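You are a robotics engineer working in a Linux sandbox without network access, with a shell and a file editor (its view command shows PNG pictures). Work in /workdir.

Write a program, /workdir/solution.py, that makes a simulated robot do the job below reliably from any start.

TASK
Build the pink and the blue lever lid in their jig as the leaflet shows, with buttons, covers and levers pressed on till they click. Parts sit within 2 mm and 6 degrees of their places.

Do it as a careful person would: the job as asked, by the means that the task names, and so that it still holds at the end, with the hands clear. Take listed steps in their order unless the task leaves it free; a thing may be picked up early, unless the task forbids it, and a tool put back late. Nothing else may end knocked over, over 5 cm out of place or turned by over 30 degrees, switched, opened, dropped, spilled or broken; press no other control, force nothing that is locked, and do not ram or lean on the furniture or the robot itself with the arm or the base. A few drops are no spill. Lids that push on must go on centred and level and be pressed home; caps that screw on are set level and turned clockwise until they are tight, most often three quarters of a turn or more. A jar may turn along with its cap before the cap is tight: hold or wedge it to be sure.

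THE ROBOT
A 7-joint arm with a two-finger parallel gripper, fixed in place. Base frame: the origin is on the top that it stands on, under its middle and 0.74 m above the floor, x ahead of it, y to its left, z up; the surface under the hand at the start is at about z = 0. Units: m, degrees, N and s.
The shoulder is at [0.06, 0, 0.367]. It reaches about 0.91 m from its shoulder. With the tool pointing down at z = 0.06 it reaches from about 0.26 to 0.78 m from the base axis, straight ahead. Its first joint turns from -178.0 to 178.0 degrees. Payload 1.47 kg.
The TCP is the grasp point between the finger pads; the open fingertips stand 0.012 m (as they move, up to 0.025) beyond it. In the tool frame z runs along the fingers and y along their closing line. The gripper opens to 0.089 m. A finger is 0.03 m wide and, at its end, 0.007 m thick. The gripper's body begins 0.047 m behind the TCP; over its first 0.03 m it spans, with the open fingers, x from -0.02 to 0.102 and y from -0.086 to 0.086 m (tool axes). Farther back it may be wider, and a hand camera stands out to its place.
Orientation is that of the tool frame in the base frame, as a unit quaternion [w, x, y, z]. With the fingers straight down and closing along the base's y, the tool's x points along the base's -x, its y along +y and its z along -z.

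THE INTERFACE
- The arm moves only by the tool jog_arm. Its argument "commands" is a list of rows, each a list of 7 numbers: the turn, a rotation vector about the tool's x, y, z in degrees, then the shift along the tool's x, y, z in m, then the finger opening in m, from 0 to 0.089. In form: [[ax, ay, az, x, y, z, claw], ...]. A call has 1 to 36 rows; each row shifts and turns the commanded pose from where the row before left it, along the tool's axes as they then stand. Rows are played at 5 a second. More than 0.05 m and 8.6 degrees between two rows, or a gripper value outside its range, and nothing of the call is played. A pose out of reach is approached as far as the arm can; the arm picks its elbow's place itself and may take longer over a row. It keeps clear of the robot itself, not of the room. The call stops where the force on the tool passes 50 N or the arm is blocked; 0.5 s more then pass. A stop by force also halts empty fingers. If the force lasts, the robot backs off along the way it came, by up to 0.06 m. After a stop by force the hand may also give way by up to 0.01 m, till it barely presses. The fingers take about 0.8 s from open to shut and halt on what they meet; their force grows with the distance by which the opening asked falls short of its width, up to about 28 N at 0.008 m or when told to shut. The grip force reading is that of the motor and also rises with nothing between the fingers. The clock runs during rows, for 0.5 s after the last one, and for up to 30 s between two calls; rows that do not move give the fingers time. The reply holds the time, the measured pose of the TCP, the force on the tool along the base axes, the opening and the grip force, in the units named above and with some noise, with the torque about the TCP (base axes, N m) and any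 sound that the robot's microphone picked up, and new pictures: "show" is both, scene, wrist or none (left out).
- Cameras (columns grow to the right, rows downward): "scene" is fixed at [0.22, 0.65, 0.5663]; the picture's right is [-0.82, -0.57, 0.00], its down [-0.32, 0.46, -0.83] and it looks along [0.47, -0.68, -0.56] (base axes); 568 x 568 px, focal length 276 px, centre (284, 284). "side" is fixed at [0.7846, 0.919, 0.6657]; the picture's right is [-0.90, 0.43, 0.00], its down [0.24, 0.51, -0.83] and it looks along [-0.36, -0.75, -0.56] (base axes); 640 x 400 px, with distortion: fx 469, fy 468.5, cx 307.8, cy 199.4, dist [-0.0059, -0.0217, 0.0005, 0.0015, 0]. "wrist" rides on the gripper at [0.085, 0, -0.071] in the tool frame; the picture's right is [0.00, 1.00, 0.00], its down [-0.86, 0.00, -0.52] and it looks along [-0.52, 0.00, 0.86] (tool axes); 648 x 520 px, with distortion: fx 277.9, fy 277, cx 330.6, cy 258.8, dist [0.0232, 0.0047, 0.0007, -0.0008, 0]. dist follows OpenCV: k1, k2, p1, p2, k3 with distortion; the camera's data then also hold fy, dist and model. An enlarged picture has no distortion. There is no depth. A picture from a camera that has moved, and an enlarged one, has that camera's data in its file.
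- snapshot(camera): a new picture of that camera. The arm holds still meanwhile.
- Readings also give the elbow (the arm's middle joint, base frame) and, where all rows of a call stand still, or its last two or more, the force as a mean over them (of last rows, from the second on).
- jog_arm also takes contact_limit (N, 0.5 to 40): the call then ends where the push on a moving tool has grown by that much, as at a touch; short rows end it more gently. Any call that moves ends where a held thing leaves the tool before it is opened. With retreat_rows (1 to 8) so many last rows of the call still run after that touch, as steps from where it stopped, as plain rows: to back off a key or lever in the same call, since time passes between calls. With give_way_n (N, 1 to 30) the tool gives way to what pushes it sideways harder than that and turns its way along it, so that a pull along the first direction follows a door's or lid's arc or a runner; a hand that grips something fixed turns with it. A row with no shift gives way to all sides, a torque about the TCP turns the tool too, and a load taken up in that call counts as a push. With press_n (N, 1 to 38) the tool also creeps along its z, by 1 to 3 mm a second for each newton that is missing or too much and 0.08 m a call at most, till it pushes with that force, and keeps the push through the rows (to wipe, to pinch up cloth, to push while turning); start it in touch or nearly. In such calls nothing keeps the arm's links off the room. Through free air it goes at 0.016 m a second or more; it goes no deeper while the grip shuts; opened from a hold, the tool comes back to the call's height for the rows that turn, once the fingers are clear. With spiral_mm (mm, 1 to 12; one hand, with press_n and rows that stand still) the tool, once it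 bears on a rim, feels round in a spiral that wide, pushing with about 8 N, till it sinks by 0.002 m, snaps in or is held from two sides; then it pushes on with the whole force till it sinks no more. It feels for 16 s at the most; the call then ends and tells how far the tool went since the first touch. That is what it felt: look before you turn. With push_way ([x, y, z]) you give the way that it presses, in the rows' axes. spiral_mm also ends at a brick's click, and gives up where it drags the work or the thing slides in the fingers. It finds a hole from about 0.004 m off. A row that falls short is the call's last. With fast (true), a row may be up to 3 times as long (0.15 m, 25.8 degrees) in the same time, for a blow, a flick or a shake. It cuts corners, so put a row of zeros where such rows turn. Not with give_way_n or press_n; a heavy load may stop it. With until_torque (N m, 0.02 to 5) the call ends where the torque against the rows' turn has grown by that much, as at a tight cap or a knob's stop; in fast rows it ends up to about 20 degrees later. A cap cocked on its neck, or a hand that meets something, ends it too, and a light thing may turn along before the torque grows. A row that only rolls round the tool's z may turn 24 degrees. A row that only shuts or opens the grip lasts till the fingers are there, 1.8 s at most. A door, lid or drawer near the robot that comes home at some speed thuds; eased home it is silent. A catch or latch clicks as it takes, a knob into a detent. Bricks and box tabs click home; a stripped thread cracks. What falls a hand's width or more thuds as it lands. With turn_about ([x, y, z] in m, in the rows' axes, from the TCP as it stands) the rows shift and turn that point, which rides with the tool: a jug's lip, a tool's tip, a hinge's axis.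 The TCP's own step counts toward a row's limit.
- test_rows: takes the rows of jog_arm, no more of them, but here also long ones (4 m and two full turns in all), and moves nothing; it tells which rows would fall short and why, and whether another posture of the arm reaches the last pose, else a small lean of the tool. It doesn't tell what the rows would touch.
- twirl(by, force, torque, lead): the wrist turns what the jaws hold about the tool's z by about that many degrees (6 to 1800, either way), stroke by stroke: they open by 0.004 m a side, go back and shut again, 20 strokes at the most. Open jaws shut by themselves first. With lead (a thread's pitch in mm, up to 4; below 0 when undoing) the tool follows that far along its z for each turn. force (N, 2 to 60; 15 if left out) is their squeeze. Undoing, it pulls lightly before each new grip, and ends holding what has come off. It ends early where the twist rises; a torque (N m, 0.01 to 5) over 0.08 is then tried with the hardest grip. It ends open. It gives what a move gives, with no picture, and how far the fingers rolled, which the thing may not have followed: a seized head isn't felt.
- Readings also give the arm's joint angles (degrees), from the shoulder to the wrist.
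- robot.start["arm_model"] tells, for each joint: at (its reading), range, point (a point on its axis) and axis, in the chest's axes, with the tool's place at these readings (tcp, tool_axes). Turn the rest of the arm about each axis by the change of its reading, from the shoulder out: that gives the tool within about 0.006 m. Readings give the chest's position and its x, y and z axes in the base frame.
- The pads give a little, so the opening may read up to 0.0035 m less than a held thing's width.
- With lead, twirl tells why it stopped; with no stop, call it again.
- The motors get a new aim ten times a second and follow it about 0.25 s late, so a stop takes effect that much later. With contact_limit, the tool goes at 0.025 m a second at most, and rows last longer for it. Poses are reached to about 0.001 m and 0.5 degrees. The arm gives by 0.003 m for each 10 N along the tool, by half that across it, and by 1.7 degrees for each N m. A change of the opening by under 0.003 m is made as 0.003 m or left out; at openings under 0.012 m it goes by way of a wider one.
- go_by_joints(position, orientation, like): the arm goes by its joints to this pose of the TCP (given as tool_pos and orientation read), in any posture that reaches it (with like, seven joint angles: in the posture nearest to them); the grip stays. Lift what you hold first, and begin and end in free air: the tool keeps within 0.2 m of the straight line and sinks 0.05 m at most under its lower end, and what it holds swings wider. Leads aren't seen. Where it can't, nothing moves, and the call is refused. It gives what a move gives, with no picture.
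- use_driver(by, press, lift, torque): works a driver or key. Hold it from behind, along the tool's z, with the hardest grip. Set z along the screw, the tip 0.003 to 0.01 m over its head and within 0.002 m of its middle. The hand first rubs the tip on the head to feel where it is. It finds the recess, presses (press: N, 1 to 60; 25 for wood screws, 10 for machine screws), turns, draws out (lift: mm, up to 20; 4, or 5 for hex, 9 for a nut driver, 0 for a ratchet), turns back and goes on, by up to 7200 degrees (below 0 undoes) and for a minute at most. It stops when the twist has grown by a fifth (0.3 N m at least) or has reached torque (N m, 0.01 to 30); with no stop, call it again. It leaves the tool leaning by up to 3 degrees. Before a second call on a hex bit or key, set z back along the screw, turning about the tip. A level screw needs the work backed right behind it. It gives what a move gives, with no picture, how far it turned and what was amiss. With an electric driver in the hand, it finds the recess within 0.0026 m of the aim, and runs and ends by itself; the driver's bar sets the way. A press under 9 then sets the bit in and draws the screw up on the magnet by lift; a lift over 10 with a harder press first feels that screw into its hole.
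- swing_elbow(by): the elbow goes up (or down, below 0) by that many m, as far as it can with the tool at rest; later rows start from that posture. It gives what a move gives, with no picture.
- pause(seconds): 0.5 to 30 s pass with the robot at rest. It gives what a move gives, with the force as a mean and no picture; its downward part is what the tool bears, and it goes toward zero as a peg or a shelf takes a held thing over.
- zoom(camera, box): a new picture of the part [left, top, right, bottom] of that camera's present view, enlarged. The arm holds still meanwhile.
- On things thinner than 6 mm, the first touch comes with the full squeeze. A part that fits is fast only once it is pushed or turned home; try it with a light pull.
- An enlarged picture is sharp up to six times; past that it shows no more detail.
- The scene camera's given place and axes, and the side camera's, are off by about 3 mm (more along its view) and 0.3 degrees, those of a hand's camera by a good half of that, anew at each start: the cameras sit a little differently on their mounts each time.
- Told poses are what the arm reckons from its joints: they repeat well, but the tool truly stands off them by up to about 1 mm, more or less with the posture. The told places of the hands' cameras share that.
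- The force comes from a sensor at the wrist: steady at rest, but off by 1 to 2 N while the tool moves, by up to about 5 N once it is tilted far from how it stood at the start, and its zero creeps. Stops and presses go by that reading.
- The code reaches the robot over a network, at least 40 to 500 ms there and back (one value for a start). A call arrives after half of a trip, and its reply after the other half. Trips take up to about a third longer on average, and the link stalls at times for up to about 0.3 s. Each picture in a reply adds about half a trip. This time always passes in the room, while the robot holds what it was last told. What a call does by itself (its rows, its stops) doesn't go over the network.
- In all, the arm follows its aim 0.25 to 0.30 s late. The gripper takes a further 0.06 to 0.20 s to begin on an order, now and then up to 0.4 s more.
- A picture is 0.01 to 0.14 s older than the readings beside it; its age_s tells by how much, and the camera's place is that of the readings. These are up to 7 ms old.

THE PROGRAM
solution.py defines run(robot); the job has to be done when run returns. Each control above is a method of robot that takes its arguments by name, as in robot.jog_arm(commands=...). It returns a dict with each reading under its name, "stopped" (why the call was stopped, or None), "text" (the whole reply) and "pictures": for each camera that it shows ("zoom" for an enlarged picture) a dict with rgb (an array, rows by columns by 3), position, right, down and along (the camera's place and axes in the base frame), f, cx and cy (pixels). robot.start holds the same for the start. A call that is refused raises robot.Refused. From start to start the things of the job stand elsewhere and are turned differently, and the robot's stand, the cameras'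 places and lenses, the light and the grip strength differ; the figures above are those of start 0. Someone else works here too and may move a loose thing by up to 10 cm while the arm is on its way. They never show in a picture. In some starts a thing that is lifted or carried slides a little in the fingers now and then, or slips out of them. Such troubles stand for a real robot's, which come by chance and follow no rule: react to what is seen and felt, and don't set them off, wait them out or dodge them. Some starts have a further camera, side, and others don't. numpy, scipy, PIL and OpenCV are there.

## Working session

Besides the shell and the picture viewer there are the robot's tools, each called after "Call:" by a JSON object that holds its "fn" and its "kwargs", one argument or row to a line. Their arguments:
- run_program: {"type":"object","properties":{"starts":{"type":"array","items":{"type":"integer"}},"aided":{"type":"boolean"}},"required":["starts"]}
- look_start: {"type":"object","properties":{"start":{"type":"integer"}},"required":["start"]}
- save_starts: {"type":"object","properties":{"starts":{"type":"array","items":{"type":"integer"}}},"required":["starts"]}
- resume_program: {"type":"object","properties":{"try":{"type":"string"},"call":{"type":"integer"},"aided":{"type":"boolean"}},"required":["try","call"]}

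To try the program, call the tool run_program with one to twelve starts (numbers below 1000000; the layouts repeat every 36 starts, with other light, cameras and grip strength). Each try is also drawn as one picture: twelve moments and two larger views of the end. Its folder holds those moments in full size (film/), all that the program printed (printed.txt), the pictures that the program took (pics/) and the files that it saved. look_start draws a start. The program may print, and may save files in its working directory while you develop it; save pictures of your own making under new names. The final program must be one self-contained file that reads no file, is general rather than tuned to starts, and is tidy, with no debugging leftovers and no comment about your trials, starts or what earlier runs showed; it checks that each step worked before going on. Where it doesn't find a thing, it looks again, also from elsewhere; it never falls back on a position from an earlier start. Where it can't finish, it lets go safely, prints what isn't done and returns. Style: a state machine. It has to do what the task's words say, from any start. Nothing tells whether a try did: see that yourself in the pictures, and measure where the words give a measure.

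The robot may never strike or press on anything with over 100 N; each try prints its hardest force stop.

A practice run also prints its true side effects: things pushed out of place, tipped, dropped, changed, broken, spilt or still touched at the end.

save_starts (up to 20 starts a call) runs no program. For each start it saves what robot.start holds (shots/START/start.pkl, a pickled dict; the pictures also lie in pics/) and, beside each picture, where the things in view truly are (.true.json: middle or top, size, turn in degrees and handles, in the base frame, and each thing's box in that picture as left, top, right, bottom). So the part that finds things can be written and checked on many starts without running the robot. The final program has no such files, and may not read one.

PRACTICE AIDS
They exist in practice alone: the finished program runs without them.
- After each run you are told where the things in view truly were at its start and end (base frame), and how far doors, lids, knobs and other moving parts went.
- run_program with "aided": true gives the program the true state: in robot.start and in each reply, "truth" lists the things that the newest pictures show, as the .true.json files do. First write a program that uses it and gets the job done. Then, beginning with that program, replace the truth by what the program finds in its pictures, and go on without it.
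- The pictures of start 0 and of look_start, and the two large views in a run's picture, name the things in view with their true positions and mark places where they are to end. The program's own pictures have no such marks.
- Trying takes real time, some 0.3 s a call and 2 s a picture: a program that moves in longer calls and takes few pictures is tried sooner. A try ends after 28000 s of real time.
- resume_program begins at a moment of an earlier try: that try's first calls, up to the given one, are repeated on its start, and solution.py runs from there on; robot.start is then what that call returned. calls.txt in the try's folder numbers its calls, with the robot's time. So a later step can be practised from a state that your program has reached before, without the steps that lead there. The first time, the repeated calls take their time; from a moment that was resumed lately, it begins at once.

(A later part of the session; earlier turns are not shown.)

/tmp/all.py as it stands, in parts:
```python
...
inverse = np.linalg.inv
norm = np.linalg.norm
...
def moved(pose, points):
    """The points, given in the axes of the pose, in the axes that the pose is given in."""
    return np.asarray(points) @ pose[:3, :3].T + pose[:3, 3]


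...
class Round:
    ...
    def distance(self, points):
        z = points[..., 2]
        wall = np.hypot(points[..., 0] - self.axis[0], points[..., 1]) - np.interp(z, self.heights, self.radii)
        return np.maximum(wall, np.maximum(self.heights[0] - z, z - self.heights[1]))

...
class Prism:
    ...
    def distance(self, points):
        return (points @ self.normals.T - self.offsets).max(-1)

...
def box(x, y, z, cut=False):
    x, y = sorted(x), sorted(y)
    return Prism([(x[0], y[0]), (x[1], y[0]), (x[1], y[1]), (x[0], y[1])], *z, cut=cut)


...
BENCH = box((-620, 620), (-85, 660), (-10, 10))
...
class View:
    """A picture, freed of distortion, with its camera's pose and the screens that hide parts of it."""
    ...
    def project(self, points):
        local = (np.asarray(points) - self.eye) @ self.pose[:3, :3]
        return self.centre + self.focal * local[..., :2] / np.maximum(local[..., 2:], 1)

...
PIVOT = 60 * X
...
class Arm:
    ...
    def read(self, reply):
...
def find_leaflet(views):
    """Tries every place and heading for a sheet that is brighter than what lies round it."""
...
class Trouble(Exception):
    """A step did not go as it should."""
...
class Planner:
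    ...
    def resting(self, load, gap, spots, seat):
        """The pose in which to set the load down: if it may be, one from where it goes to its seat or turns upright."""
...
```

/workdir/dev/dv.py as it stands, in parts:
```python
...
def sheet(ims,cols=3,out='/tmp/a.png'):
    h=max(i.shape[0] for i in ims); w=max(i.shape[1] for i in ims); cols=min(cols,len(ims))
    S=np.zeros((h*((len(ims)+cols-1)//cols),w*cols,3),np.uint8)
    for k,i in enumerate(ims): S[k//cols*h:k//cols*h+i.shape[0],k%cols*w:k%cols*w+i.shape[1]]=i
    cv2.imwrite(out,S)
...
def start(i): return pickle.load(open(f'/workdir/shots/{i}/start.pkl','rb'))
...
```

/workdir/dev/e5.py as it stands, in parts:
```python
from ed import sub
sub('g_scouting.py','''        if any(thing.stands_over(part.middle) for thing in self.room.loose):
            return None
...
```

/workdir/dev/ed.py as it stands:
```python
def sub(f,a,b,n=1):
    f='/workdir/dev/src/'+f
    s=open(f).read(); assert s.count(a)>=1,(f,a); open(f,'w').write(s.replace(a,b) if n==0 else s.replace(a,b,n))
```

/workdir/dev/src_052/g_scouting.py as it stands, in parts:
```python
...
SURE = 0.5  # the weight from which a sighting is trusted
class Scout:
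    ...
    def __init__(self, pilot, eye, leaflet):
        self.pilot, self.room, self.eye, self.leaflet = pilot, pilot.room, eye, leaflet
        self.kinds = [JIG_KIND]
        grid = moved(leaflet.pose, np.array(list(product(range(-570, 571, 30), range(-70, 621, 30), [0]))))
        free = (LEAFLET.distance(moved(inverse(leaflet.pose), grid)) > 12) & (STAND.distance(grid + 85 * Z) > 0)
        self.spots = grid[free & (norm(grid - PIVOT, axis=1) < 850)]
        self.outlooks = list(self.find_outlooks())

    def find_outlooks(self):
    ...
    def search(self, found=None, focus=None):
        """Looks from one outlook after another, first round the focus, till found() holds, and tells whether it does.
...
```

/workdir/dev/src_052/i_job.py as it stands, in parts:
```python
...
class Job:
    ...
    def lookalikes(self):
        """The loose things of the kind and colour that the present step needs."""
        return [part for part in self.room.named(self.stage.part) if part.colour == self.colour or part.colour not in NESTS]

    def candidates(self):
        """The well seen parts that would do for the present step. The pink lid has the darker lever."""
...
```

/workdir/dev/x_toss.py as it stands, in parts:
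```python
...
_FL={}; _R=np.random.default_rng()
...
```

```bash
cd /workdir/dev; cat src/i_job.py
```

```text
# --------------------------------------------------------------------- job

# The heights are those of the part's origin over the bench: where it sits in the end, where it is looked at in the
# hand, where it is still free, the most that counts as in, and the lowest that the hand takes it. The part is lined up
# with its base, and tried with one shift after another. A part that clicks is pressed at a point of its top.
Stage = namedtuple("Stage", "part base seat hover free inside lowest force shifts pressed_at")
ROUND_ABOUT = [0 * X, 0 * X, *1.2 * compass(np.arange(0, 720, 144))]
SIDE_TO_SIDE = [(x, y, 0) for y in (0, 0, 0.6, -0.6, 1.1, -1.1) for x in (-1.1, -0.4)]
STAGES = (Stage("valve", "jig", 12, 42, 30, 15.5, 9, 6, ROUND_ABOUT, None),
          Stage("seal", "valve", 16.3, 72, 62, 22, 14, 10, ROUND_ABOUT, None),
          Stage("stopper", "jig", 20, 72, 62, 23, 17, 6, ROUND_ABOUT, None),
          Stage("spring", "stopper", 33.3, 72, 64, 45, 39, 4, ROUND_ABOUT[:2], None),
          Stage("button", "stopper", 50, 72, 62, 54, 47, 5, ROUND_ABOUT, (0, 0, 11)),
          Stage("cover", "stopper", 38.5, 72, 52, 42, 36, 6, ROUND_ABOUT, (0, 0, 26.8)),
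          Stage("lever", "cover", 61.2, 84, 74, 63.8, 59, 2, SIDE_TO_SIDE, (27, 0, 3.6)))
HOOK = np.array([31, 0, -3])
NESTS = {"pink": 55, "blue": -55}
LEVER_SHIFT = -20.1


class Job:
    """The state machine. Each state does its share and gives the next state, or raises a Trouble."""
    PATIENCE = 7

    def __init__(self, robot):
        self.robot = robot
        self.arm, self.room = Arm(robot), Room()
        self.pilot, self.eye = Pilot(self.arm, self.room), Eye(robot, self.arm)
        self.planner = Planner(self.pilot)
        self.pictures = list(robot.start["pictures"].values())
        self.steps = list(product(STAGES, NESTS))
        self.faults = (Trouble, robot.Refused, ValueError, cv2.error)
        self.built = {colour: {} for colour in NESTS}
        self.scout = self.jig = self.part = self.hold = self.last_place = None
        self.is_needed = self.direct = False
        self.troubles = self.attempts = self.set_downs = self.presses = self.clicks_before = 0
        self.shunned = []

    def run(self, state):
        while state:
            note('STATE', state.__name__, *((self.stage.part, self.colour) if self.steps else ()), '%.0f s' % (_tm.time() - _T0), 'call', self.robot.n)  #dbg
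            snap(self, state)  #dbg
            try:
                state = state()
            except self.faults as trouble:
                print(f"{self.step_name}: {trouble}")
                note('TROUBLE', trouble, '' if isinstance(trouble, Trouble) else __import__('traceback').format_exc())  #dbg
                self.troubles += 1
                state = self.recover if self.troubles < self.PATIENCE else self.give_up

    # What the present step is about

    @property
    def stage(self):
        return self.steps[0][0]

    @property
    def colour(self):
        return self.steps[0][1]

    @property
    def step_name(self):
        if self.jig is None:
            return "first look"
        return f"{self.stage.part} of the {self.colour} lid" if self.steps else "last look"

    @property
    def base(self):
        return self.built[self.colour].get(self.stage.base, self.jig)

    def nest(self, colour):
        """The nest's x is the way of the cover's pointer, away from the labels."""
        return self.jig.pose @ frame(X * NESTS[colour], Z * -90)

    def seat(self):
        """Where the part belongs."""
        nest = self.nest(self.colour)
        place = place_of(nest if self.base is self.jig else self.base.pose) * (1, 1, 0) + Z * self.stage.seat
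        if self.stage.part == "lever":
            return frame(place, Z * heading_of(self.base.pose[:3, 0])) @ frame(X * LEVER_SHIFT)
        return frame(place, Z * heading_of(nest[:3, 0]))

    def lookalikes(self):
        """The loose things of the kind and colour that the present step needs."""
        return [part for part in self.room.named(self.stage.part) if part.colour == self.colour or part.colour not in NESTS]

    def candidates(self):
        """The well seen parts that would do for the present step. The pink lid has the darker lever."""
        parts = [part for part in self.lookalikes() if part.weight > SURE]
        if self.stage.part == "lever":
            wanted = 2 if self.colour == "pink" else 1
            parts = sorted(parts, key=lambda lever: -lever.weight)[:wanted]
            return [min(parts, key=lambda lever: np.mean(lever.tints))] if len(parts) == wanted else []
        return sorted(parts, key=lambda part: norm(part.middle - self.jig.middle))

    def goal(self):
        """The part's pose at the end of the hand's way; from there it drops to its seat."""
        return raised(self.seat(), max(0, self.stage.lowest - self.stage.seat))

    def is_holding(self):
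        return self.pilot.load is not None and self.arm.gap > 1

    def holds_well(self):
        return self.is_holding() and -2 < self.hold.grip.width - self.arm.gap < self.hold.grip.give

    def check_grip(self):
        if not self.holds_well():
            raise Trouble("it slipped out of the fingers")

    # Getting to know the room

    def find_bench(self):
        """Finds the leaflet, which stands at the back of the bench."""
        found = find_leaflet([View(picture) for picture in self.pictures])
        note('leaflet', show(found.pose), found.support)  #dbg
        if found.support < 0.3 - 0.03 * self.troubles:
            raise Trouble("the leaflet is nowhere to be seen")
        leaflet = Thing("leaflet", LEAFLET, found.pose, 8)
        self.room.fixed += [leaflet, Thing("walls", WALLS, found.pose, 10)]
        self.scout = Scout(self.pilot, self.eye, leaflet)
        return self.find_jig

    def look_about(self):
        """Turns the hand on the spot and takes new pictures."""
        self.arm.take_posture(np.r_[self.arm.joints[:6], (0, 70, -70)[self.troubles % 3]])
        self.pictures = [self.robot.snapshot(camera=name)["pictures"][name] for name in self.robot.start["pictures"]]
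        return self.find_bench

    def look_down(self, jig, spin):
        """A view of the jig from above with this spin of the hand, or None."""
        azimuth = heading_of(jig.middle - PIVOT)
        poses = [frame(jig.middle + 170 * Z + out * compass(azimuth)) @ hand_turn(azimuth + spin - 90, 0) @ frame(-20 * X)
                 for out in (0, 25, 50, -25)]
        if any(is_roomy(pose) and self.pilot.try_travel(pose, OPEN) for pose in poses):
            return self.eye.look(np.vstack([jig.corners + 8 * CUBE[:, None], jig.corners[None] + 30 * Z]))
        return None

    def find_jig(self):
        """Finds the jig, and from looks at it from several sides also how the camera sits on the hand."""
        self.room.loose = []
        if not self.scout.search(lambda: self.room.named("jig"), self.scout.spots.mean(0)):
            raise Trouble("the jig is nowhere to be seen")
        jig = max(self.room.loose, key=lambda thing: thing.weight)
        side = np.sign(spin_of(self.arm.aim)) or 1
        views = [view for spin in (110, 0, -110) if (view := self.look_down(jig, side * spin))]
        if len(views) < 2:
            raise Trouble("there is no place to look at the jig from")
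        pose = max((jig.pose, jig.pose @ frame(10 * Y, 180 * Z)), key=lambda pose: label_contrast(pose, views))
        mounts = [view.pose for view in views]
        found = fit(JIG, pose, views, (4, 4, 0, 0, 0, 2), mount_spread=(2, 2, 3, 0.25, 0.25, 0.25))
        note('jig', show(found.pose), found.support, label_contrast(found.pose, views), show(inverse(mounts[0]) @ views[0].pose))  #dbg
        if found.support < 0.3 or label_contrast(found.pose, views) < 0.1:
            raise Trouble("that is not the jig")
        self.eye.mount = self.eye.mount @ inverse(mounts[0]) @ views[0].pose
        self.jig = Thing("jig", JIG, found.pose, 0.8)
        self.room.fixed.append(self.jig)
        self.room.loose, self.scout.kinds = [], list(KINDS.values())
        return self.survey

    def survey(self):
        self.scout.search()
        return self.choose

    # Taking a part

    def choose(self):
        """Picks the part for this step, or else what is in its way."""
        if not self.candidates():
            self.part = max((part for part in self.lookalikes() if part.weight <= SURE), key=lambda part: part.weight, default=None)
            if self.part:
                return self.inspect
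            if not self.scout.search(self.candidates, self.last_place):
                self.troubles += 1
                raise Trouble("it is nowhere to be seen")
        parts = self.candidates()
        if any(self.plan(part) for part in parts):
            return self.approach
        self.part = next((part for part in parts if not part.examined), None)
        if self.part:
            return self.inspect
        if any(self.plan(self.planner.blocker(part)) for part in parts):
            return self.approach
        self.last_place, self.shunned = parts[0].middle, []
        self.room.loose.remove(parts[0])
        raise Trouble("the hand cannot get at it")

    def plan(self, part):
        """Chooses a hold on the part, and tells whether there is one."""
        if part is None:
            return False
        self.part = part
        self.is_needed = part in self.candidates()
        goal = self.goal() if self.is_needed else None
        self.hold, self.direct = self.planner.plan(part, goal, self.shunned, self.set_downs > 0)
        if self.hold:  #dbg
            note('plan', self.part.name, show(self.part.pose), polar(self.hold.pose), 'open', self.hold.opening, 'cost %.1f' % self.hold.cost, self.direct)  #dbg
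        return self.hold is not None

    def inspect(self):
        """Takes a closer look at a part that was badly seen or seems to be out of the hand's reach."""
        self.last_place = self.part.middle
        self.scout.visit(self.part)
        if self.scout.examine(self.part) is None:
            raise Trouble("it is not where it seemed to be")
        return self.choose

    def approach(self):
        """Hovers over the part and looks at it, till the hand stands right for what it sees."""
        for _ in range(5):
            hover = backed(self.hold.pose, HOVER)
            if not (self.pilot.try_travel(hover, self.hold.opening) and agree(self.arm.pose, hover, 5, 5)):
                raise Trouble("there is no free way to it")
            self.last_place = self.part.middle
            part = self.scout.examine(self.part)
            if part is None:
                raise Trouble("it is no longer where it was")
            if not self.plan(part):
                return self.choose
            if agree(self.arm.aim, backed(self.hold.pose, HOVER), 14, 16):
                return self.grasp
        raise Trouble("it looks different from each side")

    def grasp(self):
        arm, hold, part = self.arm, self.hold, self.part
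        self.pilot.travel(backed(hold.pose, HOVER), hold.opening)
        touched = arm.feel(hold.pose, 5, 6)
        if norm(place_of(arm.pose - hold.pose)) > (1.5 if touched else 3):
            self.shunned.append(hold.pose @ turned(Z, 180))
            arm.go(backed(arm.aim, HOVER))
            raise Trouble("the fingers met something on their way down")
        arm.grip(0)
        held = inverse(arm.pose) @ hold.pose @ hold.held
        self.pilot.load = replace(part, pose=frame(Y * (hold.held - held)[1, 3]) @ held, examined=False)
        note('grasped', arm.gap, show(inverse(hold.pose) @ arm.pose))  #dbg
        if not self.holds_well():
            self.pilot.load = None
            arm.grip(hold.opening)
            arm.go(backed(arm.aim, HOVER))
            raise Trouble("the fingers did not close on it")
        self.room.loose.remove(part)
        self.attempts = 0
        if not arm.go(backed(hold.pose, HOVER)):
            raise Trouble(f"a move ended early ({arm.stopped})")
        self.check_grip()
        return self.carry if self.direct else self.set_down

    def set_down(self):
        """Stands the held part on a free spot of the bench, from where it can be taken in a better way."""
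        arm, load, width = self.arm, self.pilot.load, self.hold.grip.width
        pose = self.planner.resting(load, width, self.scout.spots, self.goal() if self.is_needed else None)
        self.pilot.travel(backed(pose, 40))
        arm.feel(backed(pose, -2), 3, 6)
        if not self.is_holding():
            raise Trouble("it slipped out of the fingers")
        arm.grip(max(width, arm.gap) + 12)
        load.pose, self.pilot.load = arm.pose @ load.pose, None
        self.last_place = load.middle
        self.room.loose.append(load)
        arm.go(backed(arm.aim, HOVER))
        if arm.aim[2, 0] < -0.3:  # the camera is too low for a good look
            self.scout.visit(load)
        self.scout.examine(load)
        self.set_downs += 1
        if self.set_downs > 6:
            raise Trouble("it cannot be taken in a way that leads to its seat")
        return self.choose

    # Building it in

    def carry(self):
        """Brings the part over its seat; the lever to one side of it, where it does not hide the cover."""
        load = self.pilot.load
        seat = self.planner.placing(load.name, load.pose, self.goal())
        if seat is None:
            return self.set_down
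        hover = raised(seat @ inverse(load.pose), self.stage.hover - seat[2, 3])
        inward = -np.sign(NESTS[self.colour]) * self.jig.pose[:3, 0]
        poses = [frame(inward * aside) @ hover for aside in ((44, -44, 0) if load.name == "lever" else (0,))]
        if not any(is_roomy(pose) and self.pilot.try_travel(pose) for pose in poses):
            self.pilot.travel(hover)
        return self.line_up

    def line_up(self):
        """Measures the held part and its base in one picture."""
        arm, load, base = self.arm, self.pilot.load, self.base
        held = replace(load, pose=arm.pose @ load.pose)
        nest = place_of(self.seat()) * (1, 1, 0) + 33 * compass(np.arange(0, 360, 30))
        around = (held.corners + 4 * CUBE[:, None]).reshape(-1, 3)
        under = base.corners if base.name == "cover" else np.vstack([nest + 20 * Z, nest + Z * self.stage.seat])
        view = self.eye.look(np.vstack([around, under]))
        self.check_grip()
        found = fit_held(held, view, arm.pose, self.hold.grip.centre)
        note('held', (moved(inverse(arm.pose) @ found.pose, self.hold.grip.centre) - moved(load.pose, self.hold.grip.centre)).round(1), turn_of(inverse(arm.pose) @ found.pose @ inverse(load.pose)), '%.2f' % found.support)  #dbg
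        if found.support < 0.17:
            raise Trouble("it has shifted in the fingers")
        held.pose, load.pose = found.pose, inverse(arm.pose) @ found.pose
        if load.name == "cover" and pointed(held, view) is not held.pose:
            load.pose = load.pose @ turned(Z, 180)
            raise Trouble("it is held back to front")
        turn = 2.5 * (base.name == "cover")
        seen = fit(base.shape, base.pose, [view], (0.8, 0.8, 0, 0, 0, turn), [held, *self.room.screens(base)])
        note('base', base.name, (place_of(seen.pose) - place_of(base.pose)).round(1), turn_of(inverse(base.pose) @ seen.pose), '%.2f' % seen.support)  #dbg
        if seen.support > 0.25:
            base.pose = seen.pose
        return self.insert

    def insert(self):
        """Lowers the part by feel. Where it stalls on a rim, it is lined up anew and tried a little to the side."""
        arm, stage, load = self.arm, self.stage, self.pilot.load
        seat = self.seat() @ frame(stage.shifts[self.attempts])
        if KINDS[load.name].is_round:
            held = arm.pose @ load.pose
            seat = frame(place_of(seat), swing(held[:3, 2], Z)) @ frame(turn=turn_of(held))
        lead, tip = (HOOK, frame(HOOK, 8 * Y) @ frame(-HOOK)) if load.name == "lever" else (0 * Z, SAME)
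        start = raised(seat @ tip @ inverse(load.pose), stage.free - stage.seat)
        self.clicks_before = arm.clicks
        if not arm.go(start):
            raise Trouble(f"a move ended early ({arm.stopped})")
        arm.centre(start, 0.4, moved(load.pose, lead))
        if load.name == "lever":
            self.hook_in(load.pose @ inverse(tip) @ inverse(load.pose))
        else:
            self.push_in()
        note('insert', self.attempts, 'height %.1f' % self.height(), 'off', show(inverse(self.seat()) @ arm.pose @ load.pose))  #dbg
        self.check_grip()
        if self.height() < stage.inside:
            return self.release
        arm.go(raised(arm.aim, stage.hover - self.height()))
        self.attempts += 1
        if self.attempts == len(stage.shifts):
            raise Trouble("it does not go in")
        return self.carry

    def height(self, point=(0, 0, 0)):
        """How high this point of the held part is."""
        return moved(self.arm.pose @ self.pilot.load.pose, point)[2]

    def lower(self, height, point=(0, 0, 0)):
        self.arm.feel(raised(self.arm.aim, height - self.height(point)), self.stage.force)

    def push_in(self):
        stage = self.stage
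        self.lower(stage.lowest)
        if self.height() > stage.inside and stage.part != "spring":
            note('rub at %.1f' % self.height())  #dbg
            self.arm.rub(2, 1.2)
            self.lower(stage.lowest)

    def hook_in(self, levelling):
        """Dips the tipped lever's hook into the slot. Laid level from there, the lever turns the slot into line."""
        hooked = self.stage.seat + HOOK[2] + 1
        self.lower(hooked, HOOK)
        note('hook at %.1f' % (self.height(HOOK) - hooked), (moved(inverse(self.seat()) @ self.arm.pose @ self.pilot.load.pose, HOOK) - HOOK).round(1))  #dbg
        if self.height(HOOK) < hooked + 3.5:
            self.arm.feel(self.arm.aim @ levelling, 6, 2)
            self.lower(self.stage.lowest)

    def release(self):
        """Lets go, and sees whether the part sits in its place."""
        arm, load, stage = self.arm, self.pilot.load, self.stage
        arm.grip(self.hold.grip.width + 7)
        self.pilot.load = None
        arm.go(raised(arm.aim, 50))
        seat = self.seat()
        self.part = Thing(load.name, load.shape, seat, 0.8, load.colour)
        self.last_place = self.part.middle
        view = self.eye.look(self.part.corners + 12 * CUBE[:, None])
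        flat = not KINDS[load.name].is_round
        tip = 4 if load.name == "lever" else 0.5
        found = fit(load.shape, seat, [view], (1, 1, 0.5, 0.5, tip, 2 * flat), self.room.screens(), axes=seat)
        note('seated', show(inverse(seat) @ found.pose), '%.2f %d' % found[1:])  #dbg
        if found.support < 0.15:
            raise Trouble("it is not in its place")
        self.part.pose = frame(place_of(found.pose) * (1, 1, 0) + Z * stage.seat, Z * heading_of(found.pose[:3, 0]))
        self.built[self.colour][load.name] = self.part
        self.room.fixed.append(self.part)
        return self.press if stage.pressed_at and arm.clicks == self.clicks_before else self.next_step

    def press(self):
        """Presses with the shut fingers, harder and harder, till the part clicks; each time a little elsewhere."""
        arm, part = self.arm, self.part
        touch = self.planner.pressing(part, self.stage.pressed_at + 1.5 * ROUND_ABOUT[1 + self.presses])
        self.pilot.travel(raised(touch, 20), 0)
        arm.centre(touch, 0.8)
        idle = arm.force
        arm.feel(raised(arm.aim, -26), 3)
        most = min(35 + 4 * self.presses, 45)
        self.presses += 1
        for _ in range(18):
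            push = arm.force - idle
            step = frame((0.12 * push[0], 0.12 * push[1], -1.3))  # giving way to the side keeps the push straight
            if arm.clicks > self.clicks_before or push[2] > most or not arm.play([step @ arm.aim]):
                break
        note('pressed', arm.clicks - self.clicks_before, 'force %.1f' % (arm.force[2] - idle[2]), show(inverse(touch) @ arm.pose)[:3])  #dbg
        arm.go(raised(touch, 35))
        if arm.clicks == self.clicks_before:
            raise Trouble("it did not click")
        return self.next_step

    def next_step(self):
        self.steps.pop(0)
        self.troubles = self.set_downs = self.presses = 0
        self.shunned = []
        return self.choose if self.steps else self.finish

    # Ending, and getting out of trouble

    def finish(self):
        """Draws the hand clear and looks whether covers and levers still are as they belong."""
        self.pilot.travel(raised(self.arm.aim, 60), OPEN)
        spin = np.clip(spin_of(self.arm.aim), -110, 110)
        views = [view for turn in (spin, spin - 70 * (np.sign(spin) or 1)) if (view := self.look_down(self.jig, turn))]
        amiss = []
        for colour, name in product(NESTS, ("cover", "lever")):
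            part = self.built[colour][name]
            found = fit(part.shape, part.pose, views, (1, 1, 0, 0, 0, 2), self.room.screens(part))
            turn = wrapped(heading_of(found.pose[:3, 0]) - heading_of(self.nest(colour)[:3, 0]))
            note('last', colour, name, show(inverse(self.nest(colour)) @ found.pose), '%.2f' % found.support)  #dbg
            if found.support < 0.15 or abs(turn) > 6:
                amiss.append(f"{name} of the {colour} lid")
        print("Not seen in its place: " + ", ".join(amiss) if amiss else "Both lids are built.")

    def recover(self):
        """Finds out how things stand and goes on from there."""
        arm = self.arm
        arm.rest()
        if self.jig is None:
            return self.find_jig if self.scout else self.look_about
        if not self.steps:
            return self.finish
        if self.stage.part in self.built[self.colour]:
            return self.press
        if self.is_holding():
            return self.set_down
        if self.pilot.load:
            self.pilot.load, self.last_place = None, place_of(arm.pose)
        elif self.hold:
            self.shunned.append(self.hold.pose)
        return self.choose

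    def give_up(self):
        """Puts down what the hand holds, draws the hand clear and tells what is left."""
        try:
            if self.is_holding():
                self.set_down()
            self.pilot.travel(raised(self.arm.aim, 60))
        except self.faults as trouble:
            print(f"Letting go: {trouble}")
        print("Not done:", ", ".join(f"{stage.part} of the {colour} lid" for stage, colour in self.steps))


def run(robot):
    job = Job(robot)
    job.run(job.find_bench)
```

```bash
cd /workdir/dev; cat dbg.py | head -120; cat x_toss.py; cat build.py; cat dv.py | head -80
```

```text
import pickle as _pk, time as _tm
_N=[0]; _T0=_tm.time(); np.set_printoptions(precision=1,suppress=True,linewidth=220)
def show(T): return np.r_[place_of(T),turn_of(T)].round(1)
def note(*a):
    with open('log.txt','a') as f: print(*a,file=f)
def trace(arm,r):
    note('   t%.1f'%r.get('time',0),polar(arm.pose).round(1),'J',arm.joints.round(0),'F',arm.force.round(1),'g%.1f'%arm.gap,r.get('heard',''),r['stopped'] or '', 'REACH' if 'reach' in r['text'] else '')
def keep(view,arm):
    _N[0]+=1; note('   view',_N[0])
    cv2.imwrite('v%03d.png'%_N[0],view.rgb[...,::-1])
    _pk.dump(dict(f=view.focal,cx=view.centre[0]+.5,cy=view.centre[1]+.5,pose=view.pose,hand=arm.pose,gap=arm.gap),open('v%03d.pkl'%_N[0],'wb'))
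import io as _io, base64 as _b64, zlib as _zl, os as _os
class Counted:
    def __init__(s,robot,n=0): s.robot,s.n,s.start,s.Refused=robot,n,robot.start,robot.Refused
    def __getattr__(s,name):
        def call(**k):
            s.n+=1; return getattr(s.robot,name)(**k)
        return call
class _P(_pk.Pickler):
    def persistent_id(s,o):
        if isinstance(o,Counted): return ('robot',)
        if isinstance(o,tuple) and o and o[0] is Trouble: return ('none',)
        if isinstance(o,(Shape,Kind)) or isinstance(o,type) and o.__name__ in globals() and o.__module__==Job.__module__:
            for k,v in globals().items():
                if v is o: return ('g',k)
            if isinstance(o,Kind): return ('kind',o.name)
        if isinstance(o,Stage): return ('stage',o.part)
        if isinstance(o,Grip): return ('grip',*[(k,i) for k in GRIPS for i,g in enumerate(GRIPS[k]) if g is o][0])
        if isinstance(o,list) and o and isinstance(o[0],Outlook): return ('none',)
        if isinstance(o,np.ndarray) and o.size>1e5: return ('none',)
def snap(job,state):
    _os.makedirs('st',exist_ok=True)
    b=_io.BytesIO(); _P(b).dump((job,state.__name__,_N[0]))
    open('st/%03d_%s.pkl'%(job.robot.n,state.__name__),'wb').write(_zl.compress(b.getvalue()))
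def restore(robot,blob,n):
    robot=Counted(robot,n)
    class U(_pk.Unpickler):
        def persistent_load(s,p):
            return {'robot':lambda:robot,'g':lambda:globals()[p[1]],'kind':lambda:KINDS[p[1]],'none':lambda:None,
                    'stage':lambda:[t for t in STAGES if t.part==p[1]][0],'grip':lambda:GRIPS[p[1]][p[2]]}[p[0]]()
    job,name,_N[0]=U(_io.BytesIO(_zl.decompress(blob))).load()
    job.__dict__.setdefault('presses',0); job.faults=(Trouble,robot.Refused,ValueError,cv2.error)
    if job.scout: job.scout.outlooks=list(job.scout.find_outlooks())
    return job,name
def run(robot):
    job=Job(Counted(robot)); job.run(job.find_bench)
_next_carry = Job.carry
_FL={}; _R=np.random.default_rng()
def carry(self):
    key=(self.stage.part,self.colour); _FL[key]=_FL.get(key,0)+1
    if _FL[key]>2 or self.attempts: return _next_carry(self)
    arm=self.arm; spots=self.scout.spots
    spots=spots[(abs(norm(spots-PIVOT,axis=1)-480)<130)&(norm(spots-self.jig.middle,axis=1)<330)]
    for spot in _R.permutation(spots):
        if self.room.clearance(np.array([[*(spot+10*Z),95]]),[self.room.table])<=0: continue
        pose=frame(spot+Z*_R.uniform(75,130))@hand_turn(heading_of(spot-PIVOT)-90+_R.uniform(-90,90),_R.uniform(-40,50),_R.uniform(-30,30))
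        if self.pilot.try_travel(pose): break
    else: return _next_carry(self)
    arm.play(line(arm.aim,frame(50*compass(_R.uniform(0,360)))@arm.aim,_R.uniform(8,17)),min(89,self.hold.grip.width+25))
    self.pilot.load=None; self.last_place=place_of(pose); self.set_downs=self.troubles=0; note('FLIPPED',*key,place_of(pose))
    return self.choose
Job.carry=carry
import sys,glob,base64
# build.py [final | extra.py ... | run call [steps] [extra.py]]
parts=[open(f).read() for f in sorted(glob.glob('/workdir/dev/src/*.py'))]
src='\n\n'.join(p.rstrip('\n')+'\n' for p in parts)
a=sys.argv[1:]
if a==['final']:
    src=''.join(l for l in src.splitlines(True) if not l.rstrip().endswith('#dbg'))
else:
    src+='\n'+open('/workdir/dev/dbg.py').read()
    if a and not a[0].endswith('.py'):
        f=sorted(glob.glob(f'/workdir/runs/{a[0]}/st/{int(a[1]):03d}_*.pkl'),key=__import__('os').path.getmtime)[0]; print(f)
        src+=f'''
def resumed(robot):
    job,name=restore(robot,_b64.b64decode({base64.b64encode(open(f,'rb').read())!r}),{int(a[1])})
    job.steps=job.steps[:{a[2] if a[2:] and a[2].isdigit() else 99}]
    job.troubles=0
    if {bool(a[2:] and a[2].isdigit())}: Job.finish=lambda self: None
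    return job,name
def run(robot):
    job,name=resumed(robot); job.run(getattr(job,name))
'''
    src+=''.join('\n'+open(f).read() for f in a if f.endswith('.py'))
compile(src,'solution.py','exec'); open('/workdir/solution.py','w').write(src)
import json,glob,sys,pickle,time,os
_src=''.join(open(f).read() for f in sorted(glob.glob('/workdir/dev/src/*.py')))
exec(compile(_src,'/tmp/all.py','exec')); open('/tmp/all.py','w').write(_src)
np.set_printoptions(precision=2,suppress=True,linewidth=200)
def picture(f):
    j=json.load(open(f.replace('.png','.json'))); j['rgb']=cv2.imread(f)[...,::-1].copy()
    return j
def load(f,mount=SAME):
    v=View(picture(f)); v.told=v.pose; v.pose=v.pose@mount; return v
def overlay(view,items,sc=1.0,text=None,col=(0,255,0)):
    im=cv2.resize(view.rgb[...,::-1],None,fx=sc,fy=sc,interpolation=cv2.INTER_AREA if sc<1 else cv2.INTER_CUBIC).copy()
    items=[t if isinstance(t,Thing) else Thing('',*t) for t in items]
    for k,t in enumerate(items):
        P,n=sight_lines(view,t.shape,t.pose,[it for j,it in enumerate(items) if j!=k])
        for u in view.project(P): cv2.circle(im,tuple(int(a) for a in ((u+.5)*sc-.5)*16),9,col,-1,cv2.LINE_AA,4)
    if text: cv2.putText(im,str(text),(3,14),0,.5,(0,255,255),1,cv2.LINE_AA)
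    return im
def sheet(ims,cols=3,out='/tmp/a.png'):
    h=max(i.shape[0] for i in ims); w=max(i.shape[1] for i in ims); cols=min(cols,len(ims))
    S=np.zeros((h*((len(ims)+cols-1)//cols),w*cols,3),np.uint8)
    for k,i in enumerate(ims): S[k//cols*h:k//cols*h+i.shape[0],k%cols*w:k%cols*w+i.shape[1]]=i
    cv2.imwrite(out,S)
def show(T): return np.r_[place_of(T),turn_of(T)].round(2)
CAM=np.eye(4); CAM[:3,:3]=Rotation.from_matrix(np.array([[0,1,0],[-0.8563,0,-0.5165],[-0.5165,0,0.8563]]).T).as_matrix(); CAM[:3,3]=(85,0,-71)
def hand_of(v): return v.told@inverse(CAM)
def trace(*a): pass
def start(i): return pickle.load(open(f'/workdir/shots/{i}/start.pkl','rb'))
class Dummy:
    class Refused(Exception): pass
    def __init__(s,i): s.start=start(i)
def saved(f):
    d=pickle.load(open(f.replace('.png','.pkl'),'rb')); d['rgb']=cv2.imread(f)[...,::-1].copy()
    v=View(d,d['pose'],[Thing('hand',hand_shape(round(d['gap'])),d['hand'])]); v.hand=d['hand']; v.gap=d['gap']; v.name=f; return v
_d=open('/workdir/dev/dbg.py').read(); _keep=(show,trace)
exec(_d[:_d.index('def run(')]); show,trace=_keep
def note(*a): print(*a)
def state(run,call,name='*'):
    f=sorted(glob.glob(f'/workdir/runs/{run}/st/{call:03d}_{name}.pkl'),key=os.path.getmtime)[0]
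    return restore(Dummy(0),open(f,'rb').read(),call)[0]
```

View /workdir/start0/pics/000_side.png

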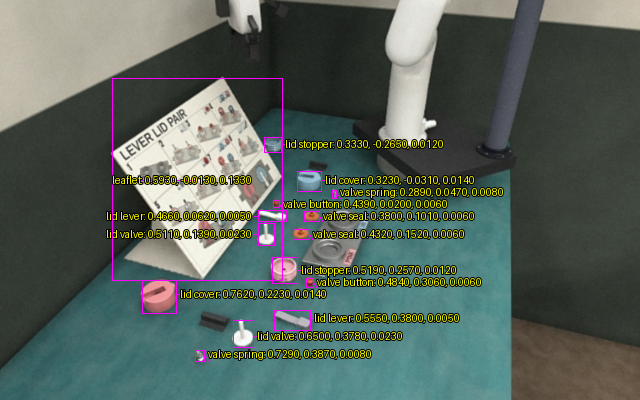

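```bash
cd /workdir/dev; cat > t41.py <<'EOF'
from dv import *
ims=[]
for i in range(0,36,3):
    s=start(i); views=[View(p) for p in s['pictures'].values()]
    f=find_leaflet(views); L=f.pose
    xs,ys=np.meshgrid(np.arange(-900,900,5),np.arange(-200,1000,5))
    P=moved(L,np.stack([xs,ys,0*xs],-1))
    v=View(s['pictures']['scene'])
    im=cv2.remap(v.rgb[...,::-1].copy(),v.project(P).astype(np.float32),None,cv2.INTER_LINEAR)
    cv2.rectangle(im,((-620+900)//5,(-85+200)//5),((620+900)//5,(660+200)//5),(0,0,255),1)
    b=moved(inverse(L),np.zeros(3)); cv2.circle(im,(int(b[0]+900)//5,int(b[1]+200)//5),3,(0,255,255),-1)
    cv2.putText(im,f'{i} {b[:2].round()}',(3,14),0,.5,(0,255,255),1)
    ims.append(im)
sheet(ims,3)
EOF
PYTHONPATH=. python3 t41.py
```

```text
Traceback (most recent call last):
  File "/workdir/dev/t41.py", line 1, in <module>
    from dv import *
  File "/workdir/dev/dv.py", line 3, in <module>
    exec(compile(_src,'/tmp/all.py','exec')); open('/tmp/all.py','w').write(_src)
    ~~~~^^^^^^^^^^^^^^^^^^^^^^^^^^^^^^^^^^^^
  File "/tmp/all.py", line 12, in <module>
    import cv2
ModuleNotFoundError: No module named 'cv2'
```

View /tmp/a.png

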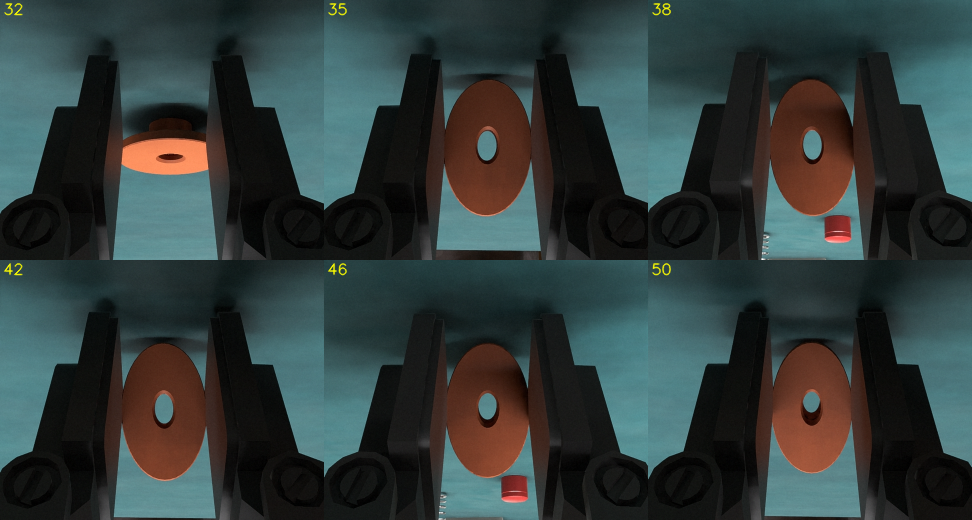

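```bash
cd /workdir/dev; echo $PYTHONPATH; python3 t41.py
```

```text
  File "/workdir/dev/t41.py", line 4, in <module>
    s=start(i); views=[View(p) for p in s['pictures'].values()]
  File "/workdir/dev/dv.py", line 27, in start
    def start(i): return pickle.load(open(f'/workdir/shots/{i}/start.pkl','rb'))
                                     ~~~~^^^^^^^^^^^^^^^^^^^^^^^^^^^^^^^^^^^^^^
FileNotFoundError: [Errno 2] No such file or directory: '/workdir/shots/18/start.pkl'
```

View /tmp/a.png

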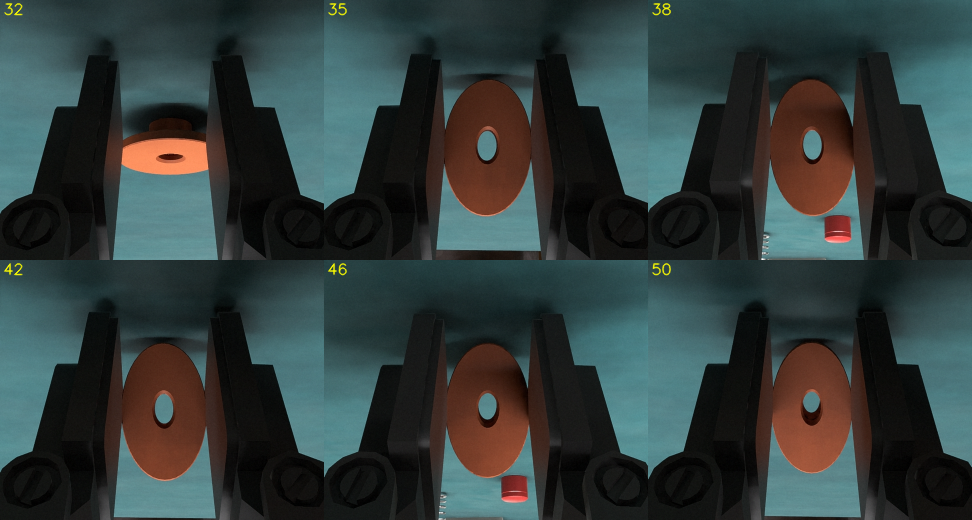

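```bash
cd /workdir/dev; ls ../shots | tr '\n' ' '; sed -i 's/range(0,36,3)/sorted(map(int,os.listdir("..\/shots")))[:12]/' t41.py; python3 t41.py
```

```text
0 1 10 11 12 13 14 15 16 17 2 3 4 5 6 7 8 9 
```

View /tmp/a.png

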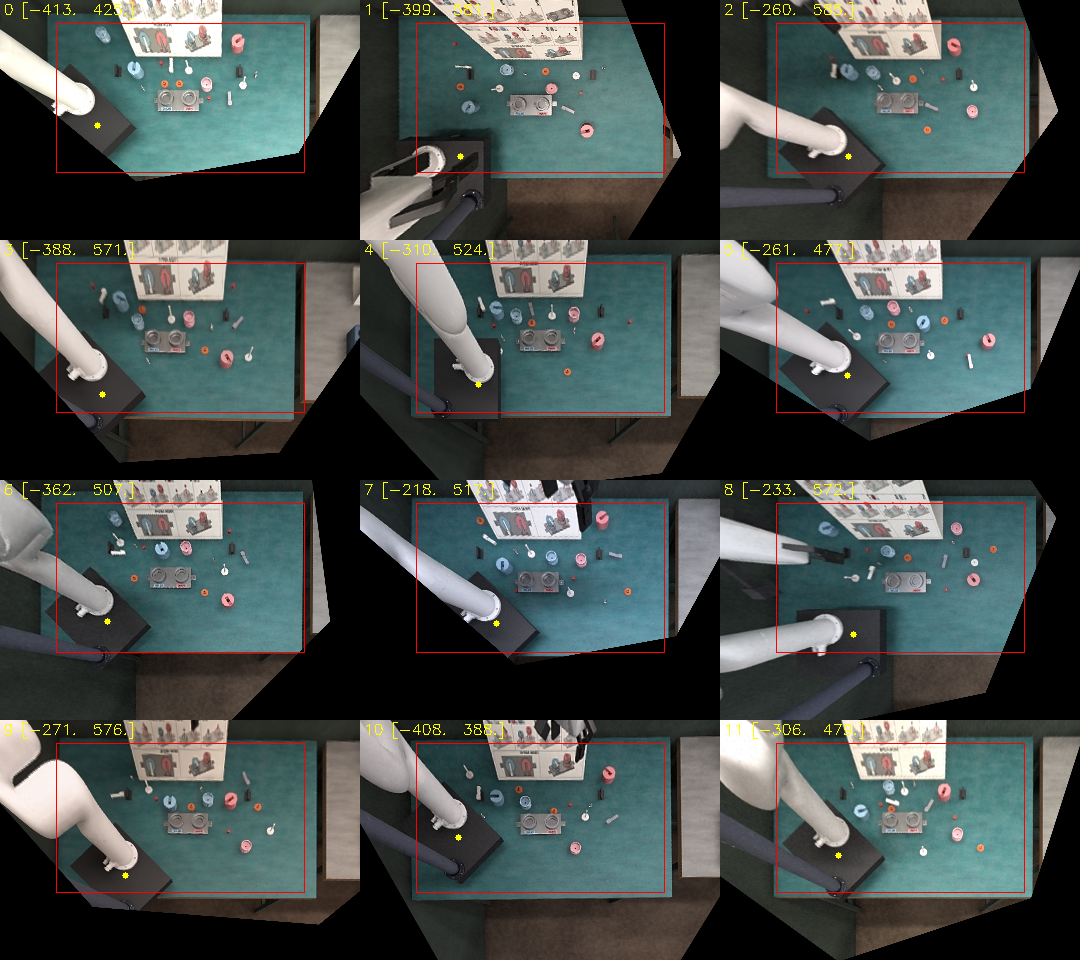

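```bash
cd /workdir/dev; cat > p1.py <<'EOF'
from ed import sub
sub('g_scouting.py','range(-70, 621, 30)','range(-70, 651, 30)')
sub('g_scouting.py','''        self.outlooks = list(self.find_outlooks())
''','''        self.inner_spots = self.spots[BENCH.distance(moved(inverse(leaflet.pose), self.spots) * (1, 1, 0)) < 0]
        self.outlooks = list(self.find_outlooks())
''')
EOF
cat ed.py; grep -n "BENCH" src/*.py
```

```text
def sub(f,a,b,n=1):
    f='/workdir/dev/src/'+f
    s=open(f).read(); assert s.count(a)>=1,(f,a); open(f,'w').write(s.replace(a,b) if n==0 else s.replace(a,b,n))
src/b_things.py:35:BENCH = box((-620, 620), (-85, 660), (-10, 10))
src/e_finding.py:170:    on_bench = (BENCH.distance(moved(inverse(bench), places)) < 0) & (norm(places - view.eye, axis=-1) < 3 * view.eye[2])
src/g_scouting.py:66:            shown = view.shows(points, self.room.screens()) & (BENCH.distance(behind) < 0)
```

```bash
cd /workdir/dev; cat > p1.py <<'EOF'
from ed import sub
sub('b_things.py','BENCH = box((-620, 620), (-85, 660), (-10, 10))\n','BENCH = box((-620, 620), (-85, 660), (-10, 10))\nMID_BENCH = box((-540, 540), (-20, 560), (-10, 10))\n')
sub('g_scouting.py','range(-70, 621, 30)','range(-70, 651, 30)')
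sub('g_scouting.py','''        self.outlooks = list(self.find_outlooks())
''','''        self.safe_spots = self.spots[MID_BENCH.distance(moved(inverse(leaflet.pose), self.spots)) < 0]
        self.outlooks = list(self.find_outlooks())
''')
sub('i_job.py','self.planner.resting(load, width, self.scout.spots,','self.planner.resting(load, width, self.scout.safe_spots,')
sub('i_job.py','''        if not self.candidates():
            self.part = max((part for part in self.lookalikes() if part.weight <= SURE), key=lambda part: part.weight, default=None)
            if self.part:
                return self.inspect
            if not self.scout.search(self.candidates, self.last_place):
                self.troubles += 1
                raise Trouble("it is nowhere to be seen")
        parts = self.candidates()
''','''        if not self.glimpsed():
            self.scout.search(self.candidates, self.last_place)
        parts = self.candidates()
        if not parts:
            self.part = self.glimpsed()
            if self.part:
                return self.inspect
            self.troubles += 1
            raise Trouble("it is nowhere to be seen")
''')
sub('i_job.py','''    def goal(self):
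''','''    def glimpsed(self):
        """The likeliest of the badly seen things that might do for the present step, or None."""
        return max((part for part in self.lookalikes() if part.weight <= SURE), key=lambda part: part.weight, default=None)

    def goal(self):
''')
EOF
python3 p1.py; sed -n '/def search/,/return found and found/p' src/g_scouting.py
```

```text
    def search(self, found=None, focus=None):
        """Looks from one outlook after another, first round the focus, till found() holds, and tells whether it does.

        With nothing to be found, it looks till it has covered the bench.
        """
        weights = np.ones(len(self.spots))
        if focus is not None:
            weights = 0.03 + np.exp(-norm((self.spots - focus)[:, :2], axis=1) / 90)
        for thing in self.room.loose:  # so that what is seen now counts for more
            thing.weight = min(thing.weight, 1)
        outlooks, pictures, checked = list(self.outlooks), 0, []
        while outlooks and pictures < 24:
            here = polar(self.pilot.arm.aim)
            efforts = 1 + abs(np.array([polar(outlook.pose) for outlook in outlooks]) - here) @ [0.01, 0, 0, 0, 0, 0.001]
            gains = np.array([weights[outlook.shown].sum() for outlook in outlooks])
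            if found() if found else gains.max() < 20:
                break
            outlook = outlooks.pop((gains / efforts).argmax())
            if not self.pilot.try_travel(outlook.pose, OPEN):
                continue
            pictures += 1
            _, doubts = self.register(self.eye.take(outlook.window))
            weights[outlook.shown] *= 0.02
            for doubt in doubts[:3]:
                known = any(thing.stands_over(doubt) and thing.weight > SURE for thing in self.room.loose)
                if not (known or found and found()) and sum(norm(doubt - place) < 25 for place in checked) < 2:
                    checked.append(doubt)
                    self.register(self.eye.look_round(doubt, 40 + max(kind.shape.radius for kind in self.kinds)))
        return found and found()
```

```bash
cd /workdir/dev; python3 - <<'EOF'
from ed import sub
sub('i_job.py','        if not self.glimpsed():\n','        if not (self.candidates() or self.glimpsed()):\n')
EOF
python3 - <<'EOF'
s=open('/workdir/dev/dbg.py').read()
s=s.replace("    if job.scout: job.scout.outlooks=list(job.scout.find_outlooks())\n","    if job.scout: job.scout.outlooks=list(job.scout.find_outlooks()); job.scout.safe_spots=job.scout.spots[MID_BENCH.distance(moved(inverse(job.scout.leaflet.pose),job.scout.spots))<0]\n")
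open('/workdir/dev/dbg.py','w').write(s)
s=open('/workdir/dev/x_toss.py').read()
s=s.replace("if _FL[key]>2 or self.attempts:","if _FL[key]>2 or self.attempts or key[0] in ('valve','seal'):")
s=s.replace("spots=spots[(abs(norm(spots-PIVOT,axis=1)-480)<130)&(norm(spots-self.jig.middle,axis=1)<330)]",
 "loc=moved(inverse(self.scout.leaflet.pose),spots); spots=spots[(abs(norm(spots-PIVOT,axis=1)-480)<150)&(norm(spots-self.jig.middle,axis=1)<330)&(loc[:,1]<480)&(loc[:,1]>180)]")
s=s.replace("10*Z),95]","10*Z),70]").replace("_R.uniform(75,130)","_R.uniform(70,110)").replace("_R.uniform(-30,30))","_R.uniform(-15,15))").replace("_R.uniform(8,17)","_R.uniform(4,12)").replace("50*compass","30*compass")
open('/workdir/dev/x_toss.py','w').write(s)
EOF
cat x_toss.py; python3 smoke.py | wc -l; python3 build.py x_toss.py; cat toss.py
```

```text
_next_carry = Job.carry
_FL={}; _R=np.random.default_rng()
def carry(self):
    key=(self.stage.part,self.colour); _FL[key]=_FL.get(key,0)+1
    if _FL[key]>2 or self.attempts or key[0] in ('valve','seal'): return _next_carry(self)
    arm=self.arm; spots=self.scout.spots
    loc=moved(inverse(self.scout.leaflet.pose),spots); spots=spots[(abs(norm(spots-PIVOT,axis=1)-480)<150)&(norm(spots-self.jig.middle,axis=1)<330)&(loc[:,1]<480)&(loc[:,1]>180)]
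    for spot in _R.permutation(spots):
        if self.room.clearance(np.array([[*(spot+10*Z),70]]),[self.room.table])<=0: continue
        pose=frame(spot+Z*_R.uniform(70,110))@hand_turn(heading_of(spot-PIVOT)-90+_R.uniform(-90,90),_R.uniform(-40,50),_R.uniform(-15,15))
        if self.pilot.try_travel(pose): break
    else: return _next_carry(self)
    arm.play(line(arm.aim,frame(30*compass(_R.uniform(0,360)))@arm.aim,_R.uniform(4,12)),min(89,self.hold.grip.width+25))
    self.pilot.load=None; self.last_place=place_of(pose); self.set_downs=self.troubles=0; note('FLIPPED',*key,place_of(pose))
    return self.choose
Job.carry=carry
40
import sys,glob,re
from dv import *
for d in sorted(glob.glob(f'/workdir/runs/{sys.argv[1]}*')):
    print(d); line=''
    for l in open(d+'/log.txt'):
        w=l.replace('[',' ').replace(']',' ').split()
        if l.startswith('FLIPPED'): print(line); line='  '+' '.join(w[1:3])+':'; on=True
        elif l.startswith('plan'): p=w
        elif l.startswith('grasped') and line: line+=' %s(%.0f)'%(p[1][:3],tilt_of(frame(turn=np.array(p[5:8],float))))
        elif l.startswith('TROUBLE'): line+=' !'+' '.join(w[1:])[:30]+'!'
        elif l.startswith('STATE next_step'): print(line) if line else 0; line=''
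    print(line)
```

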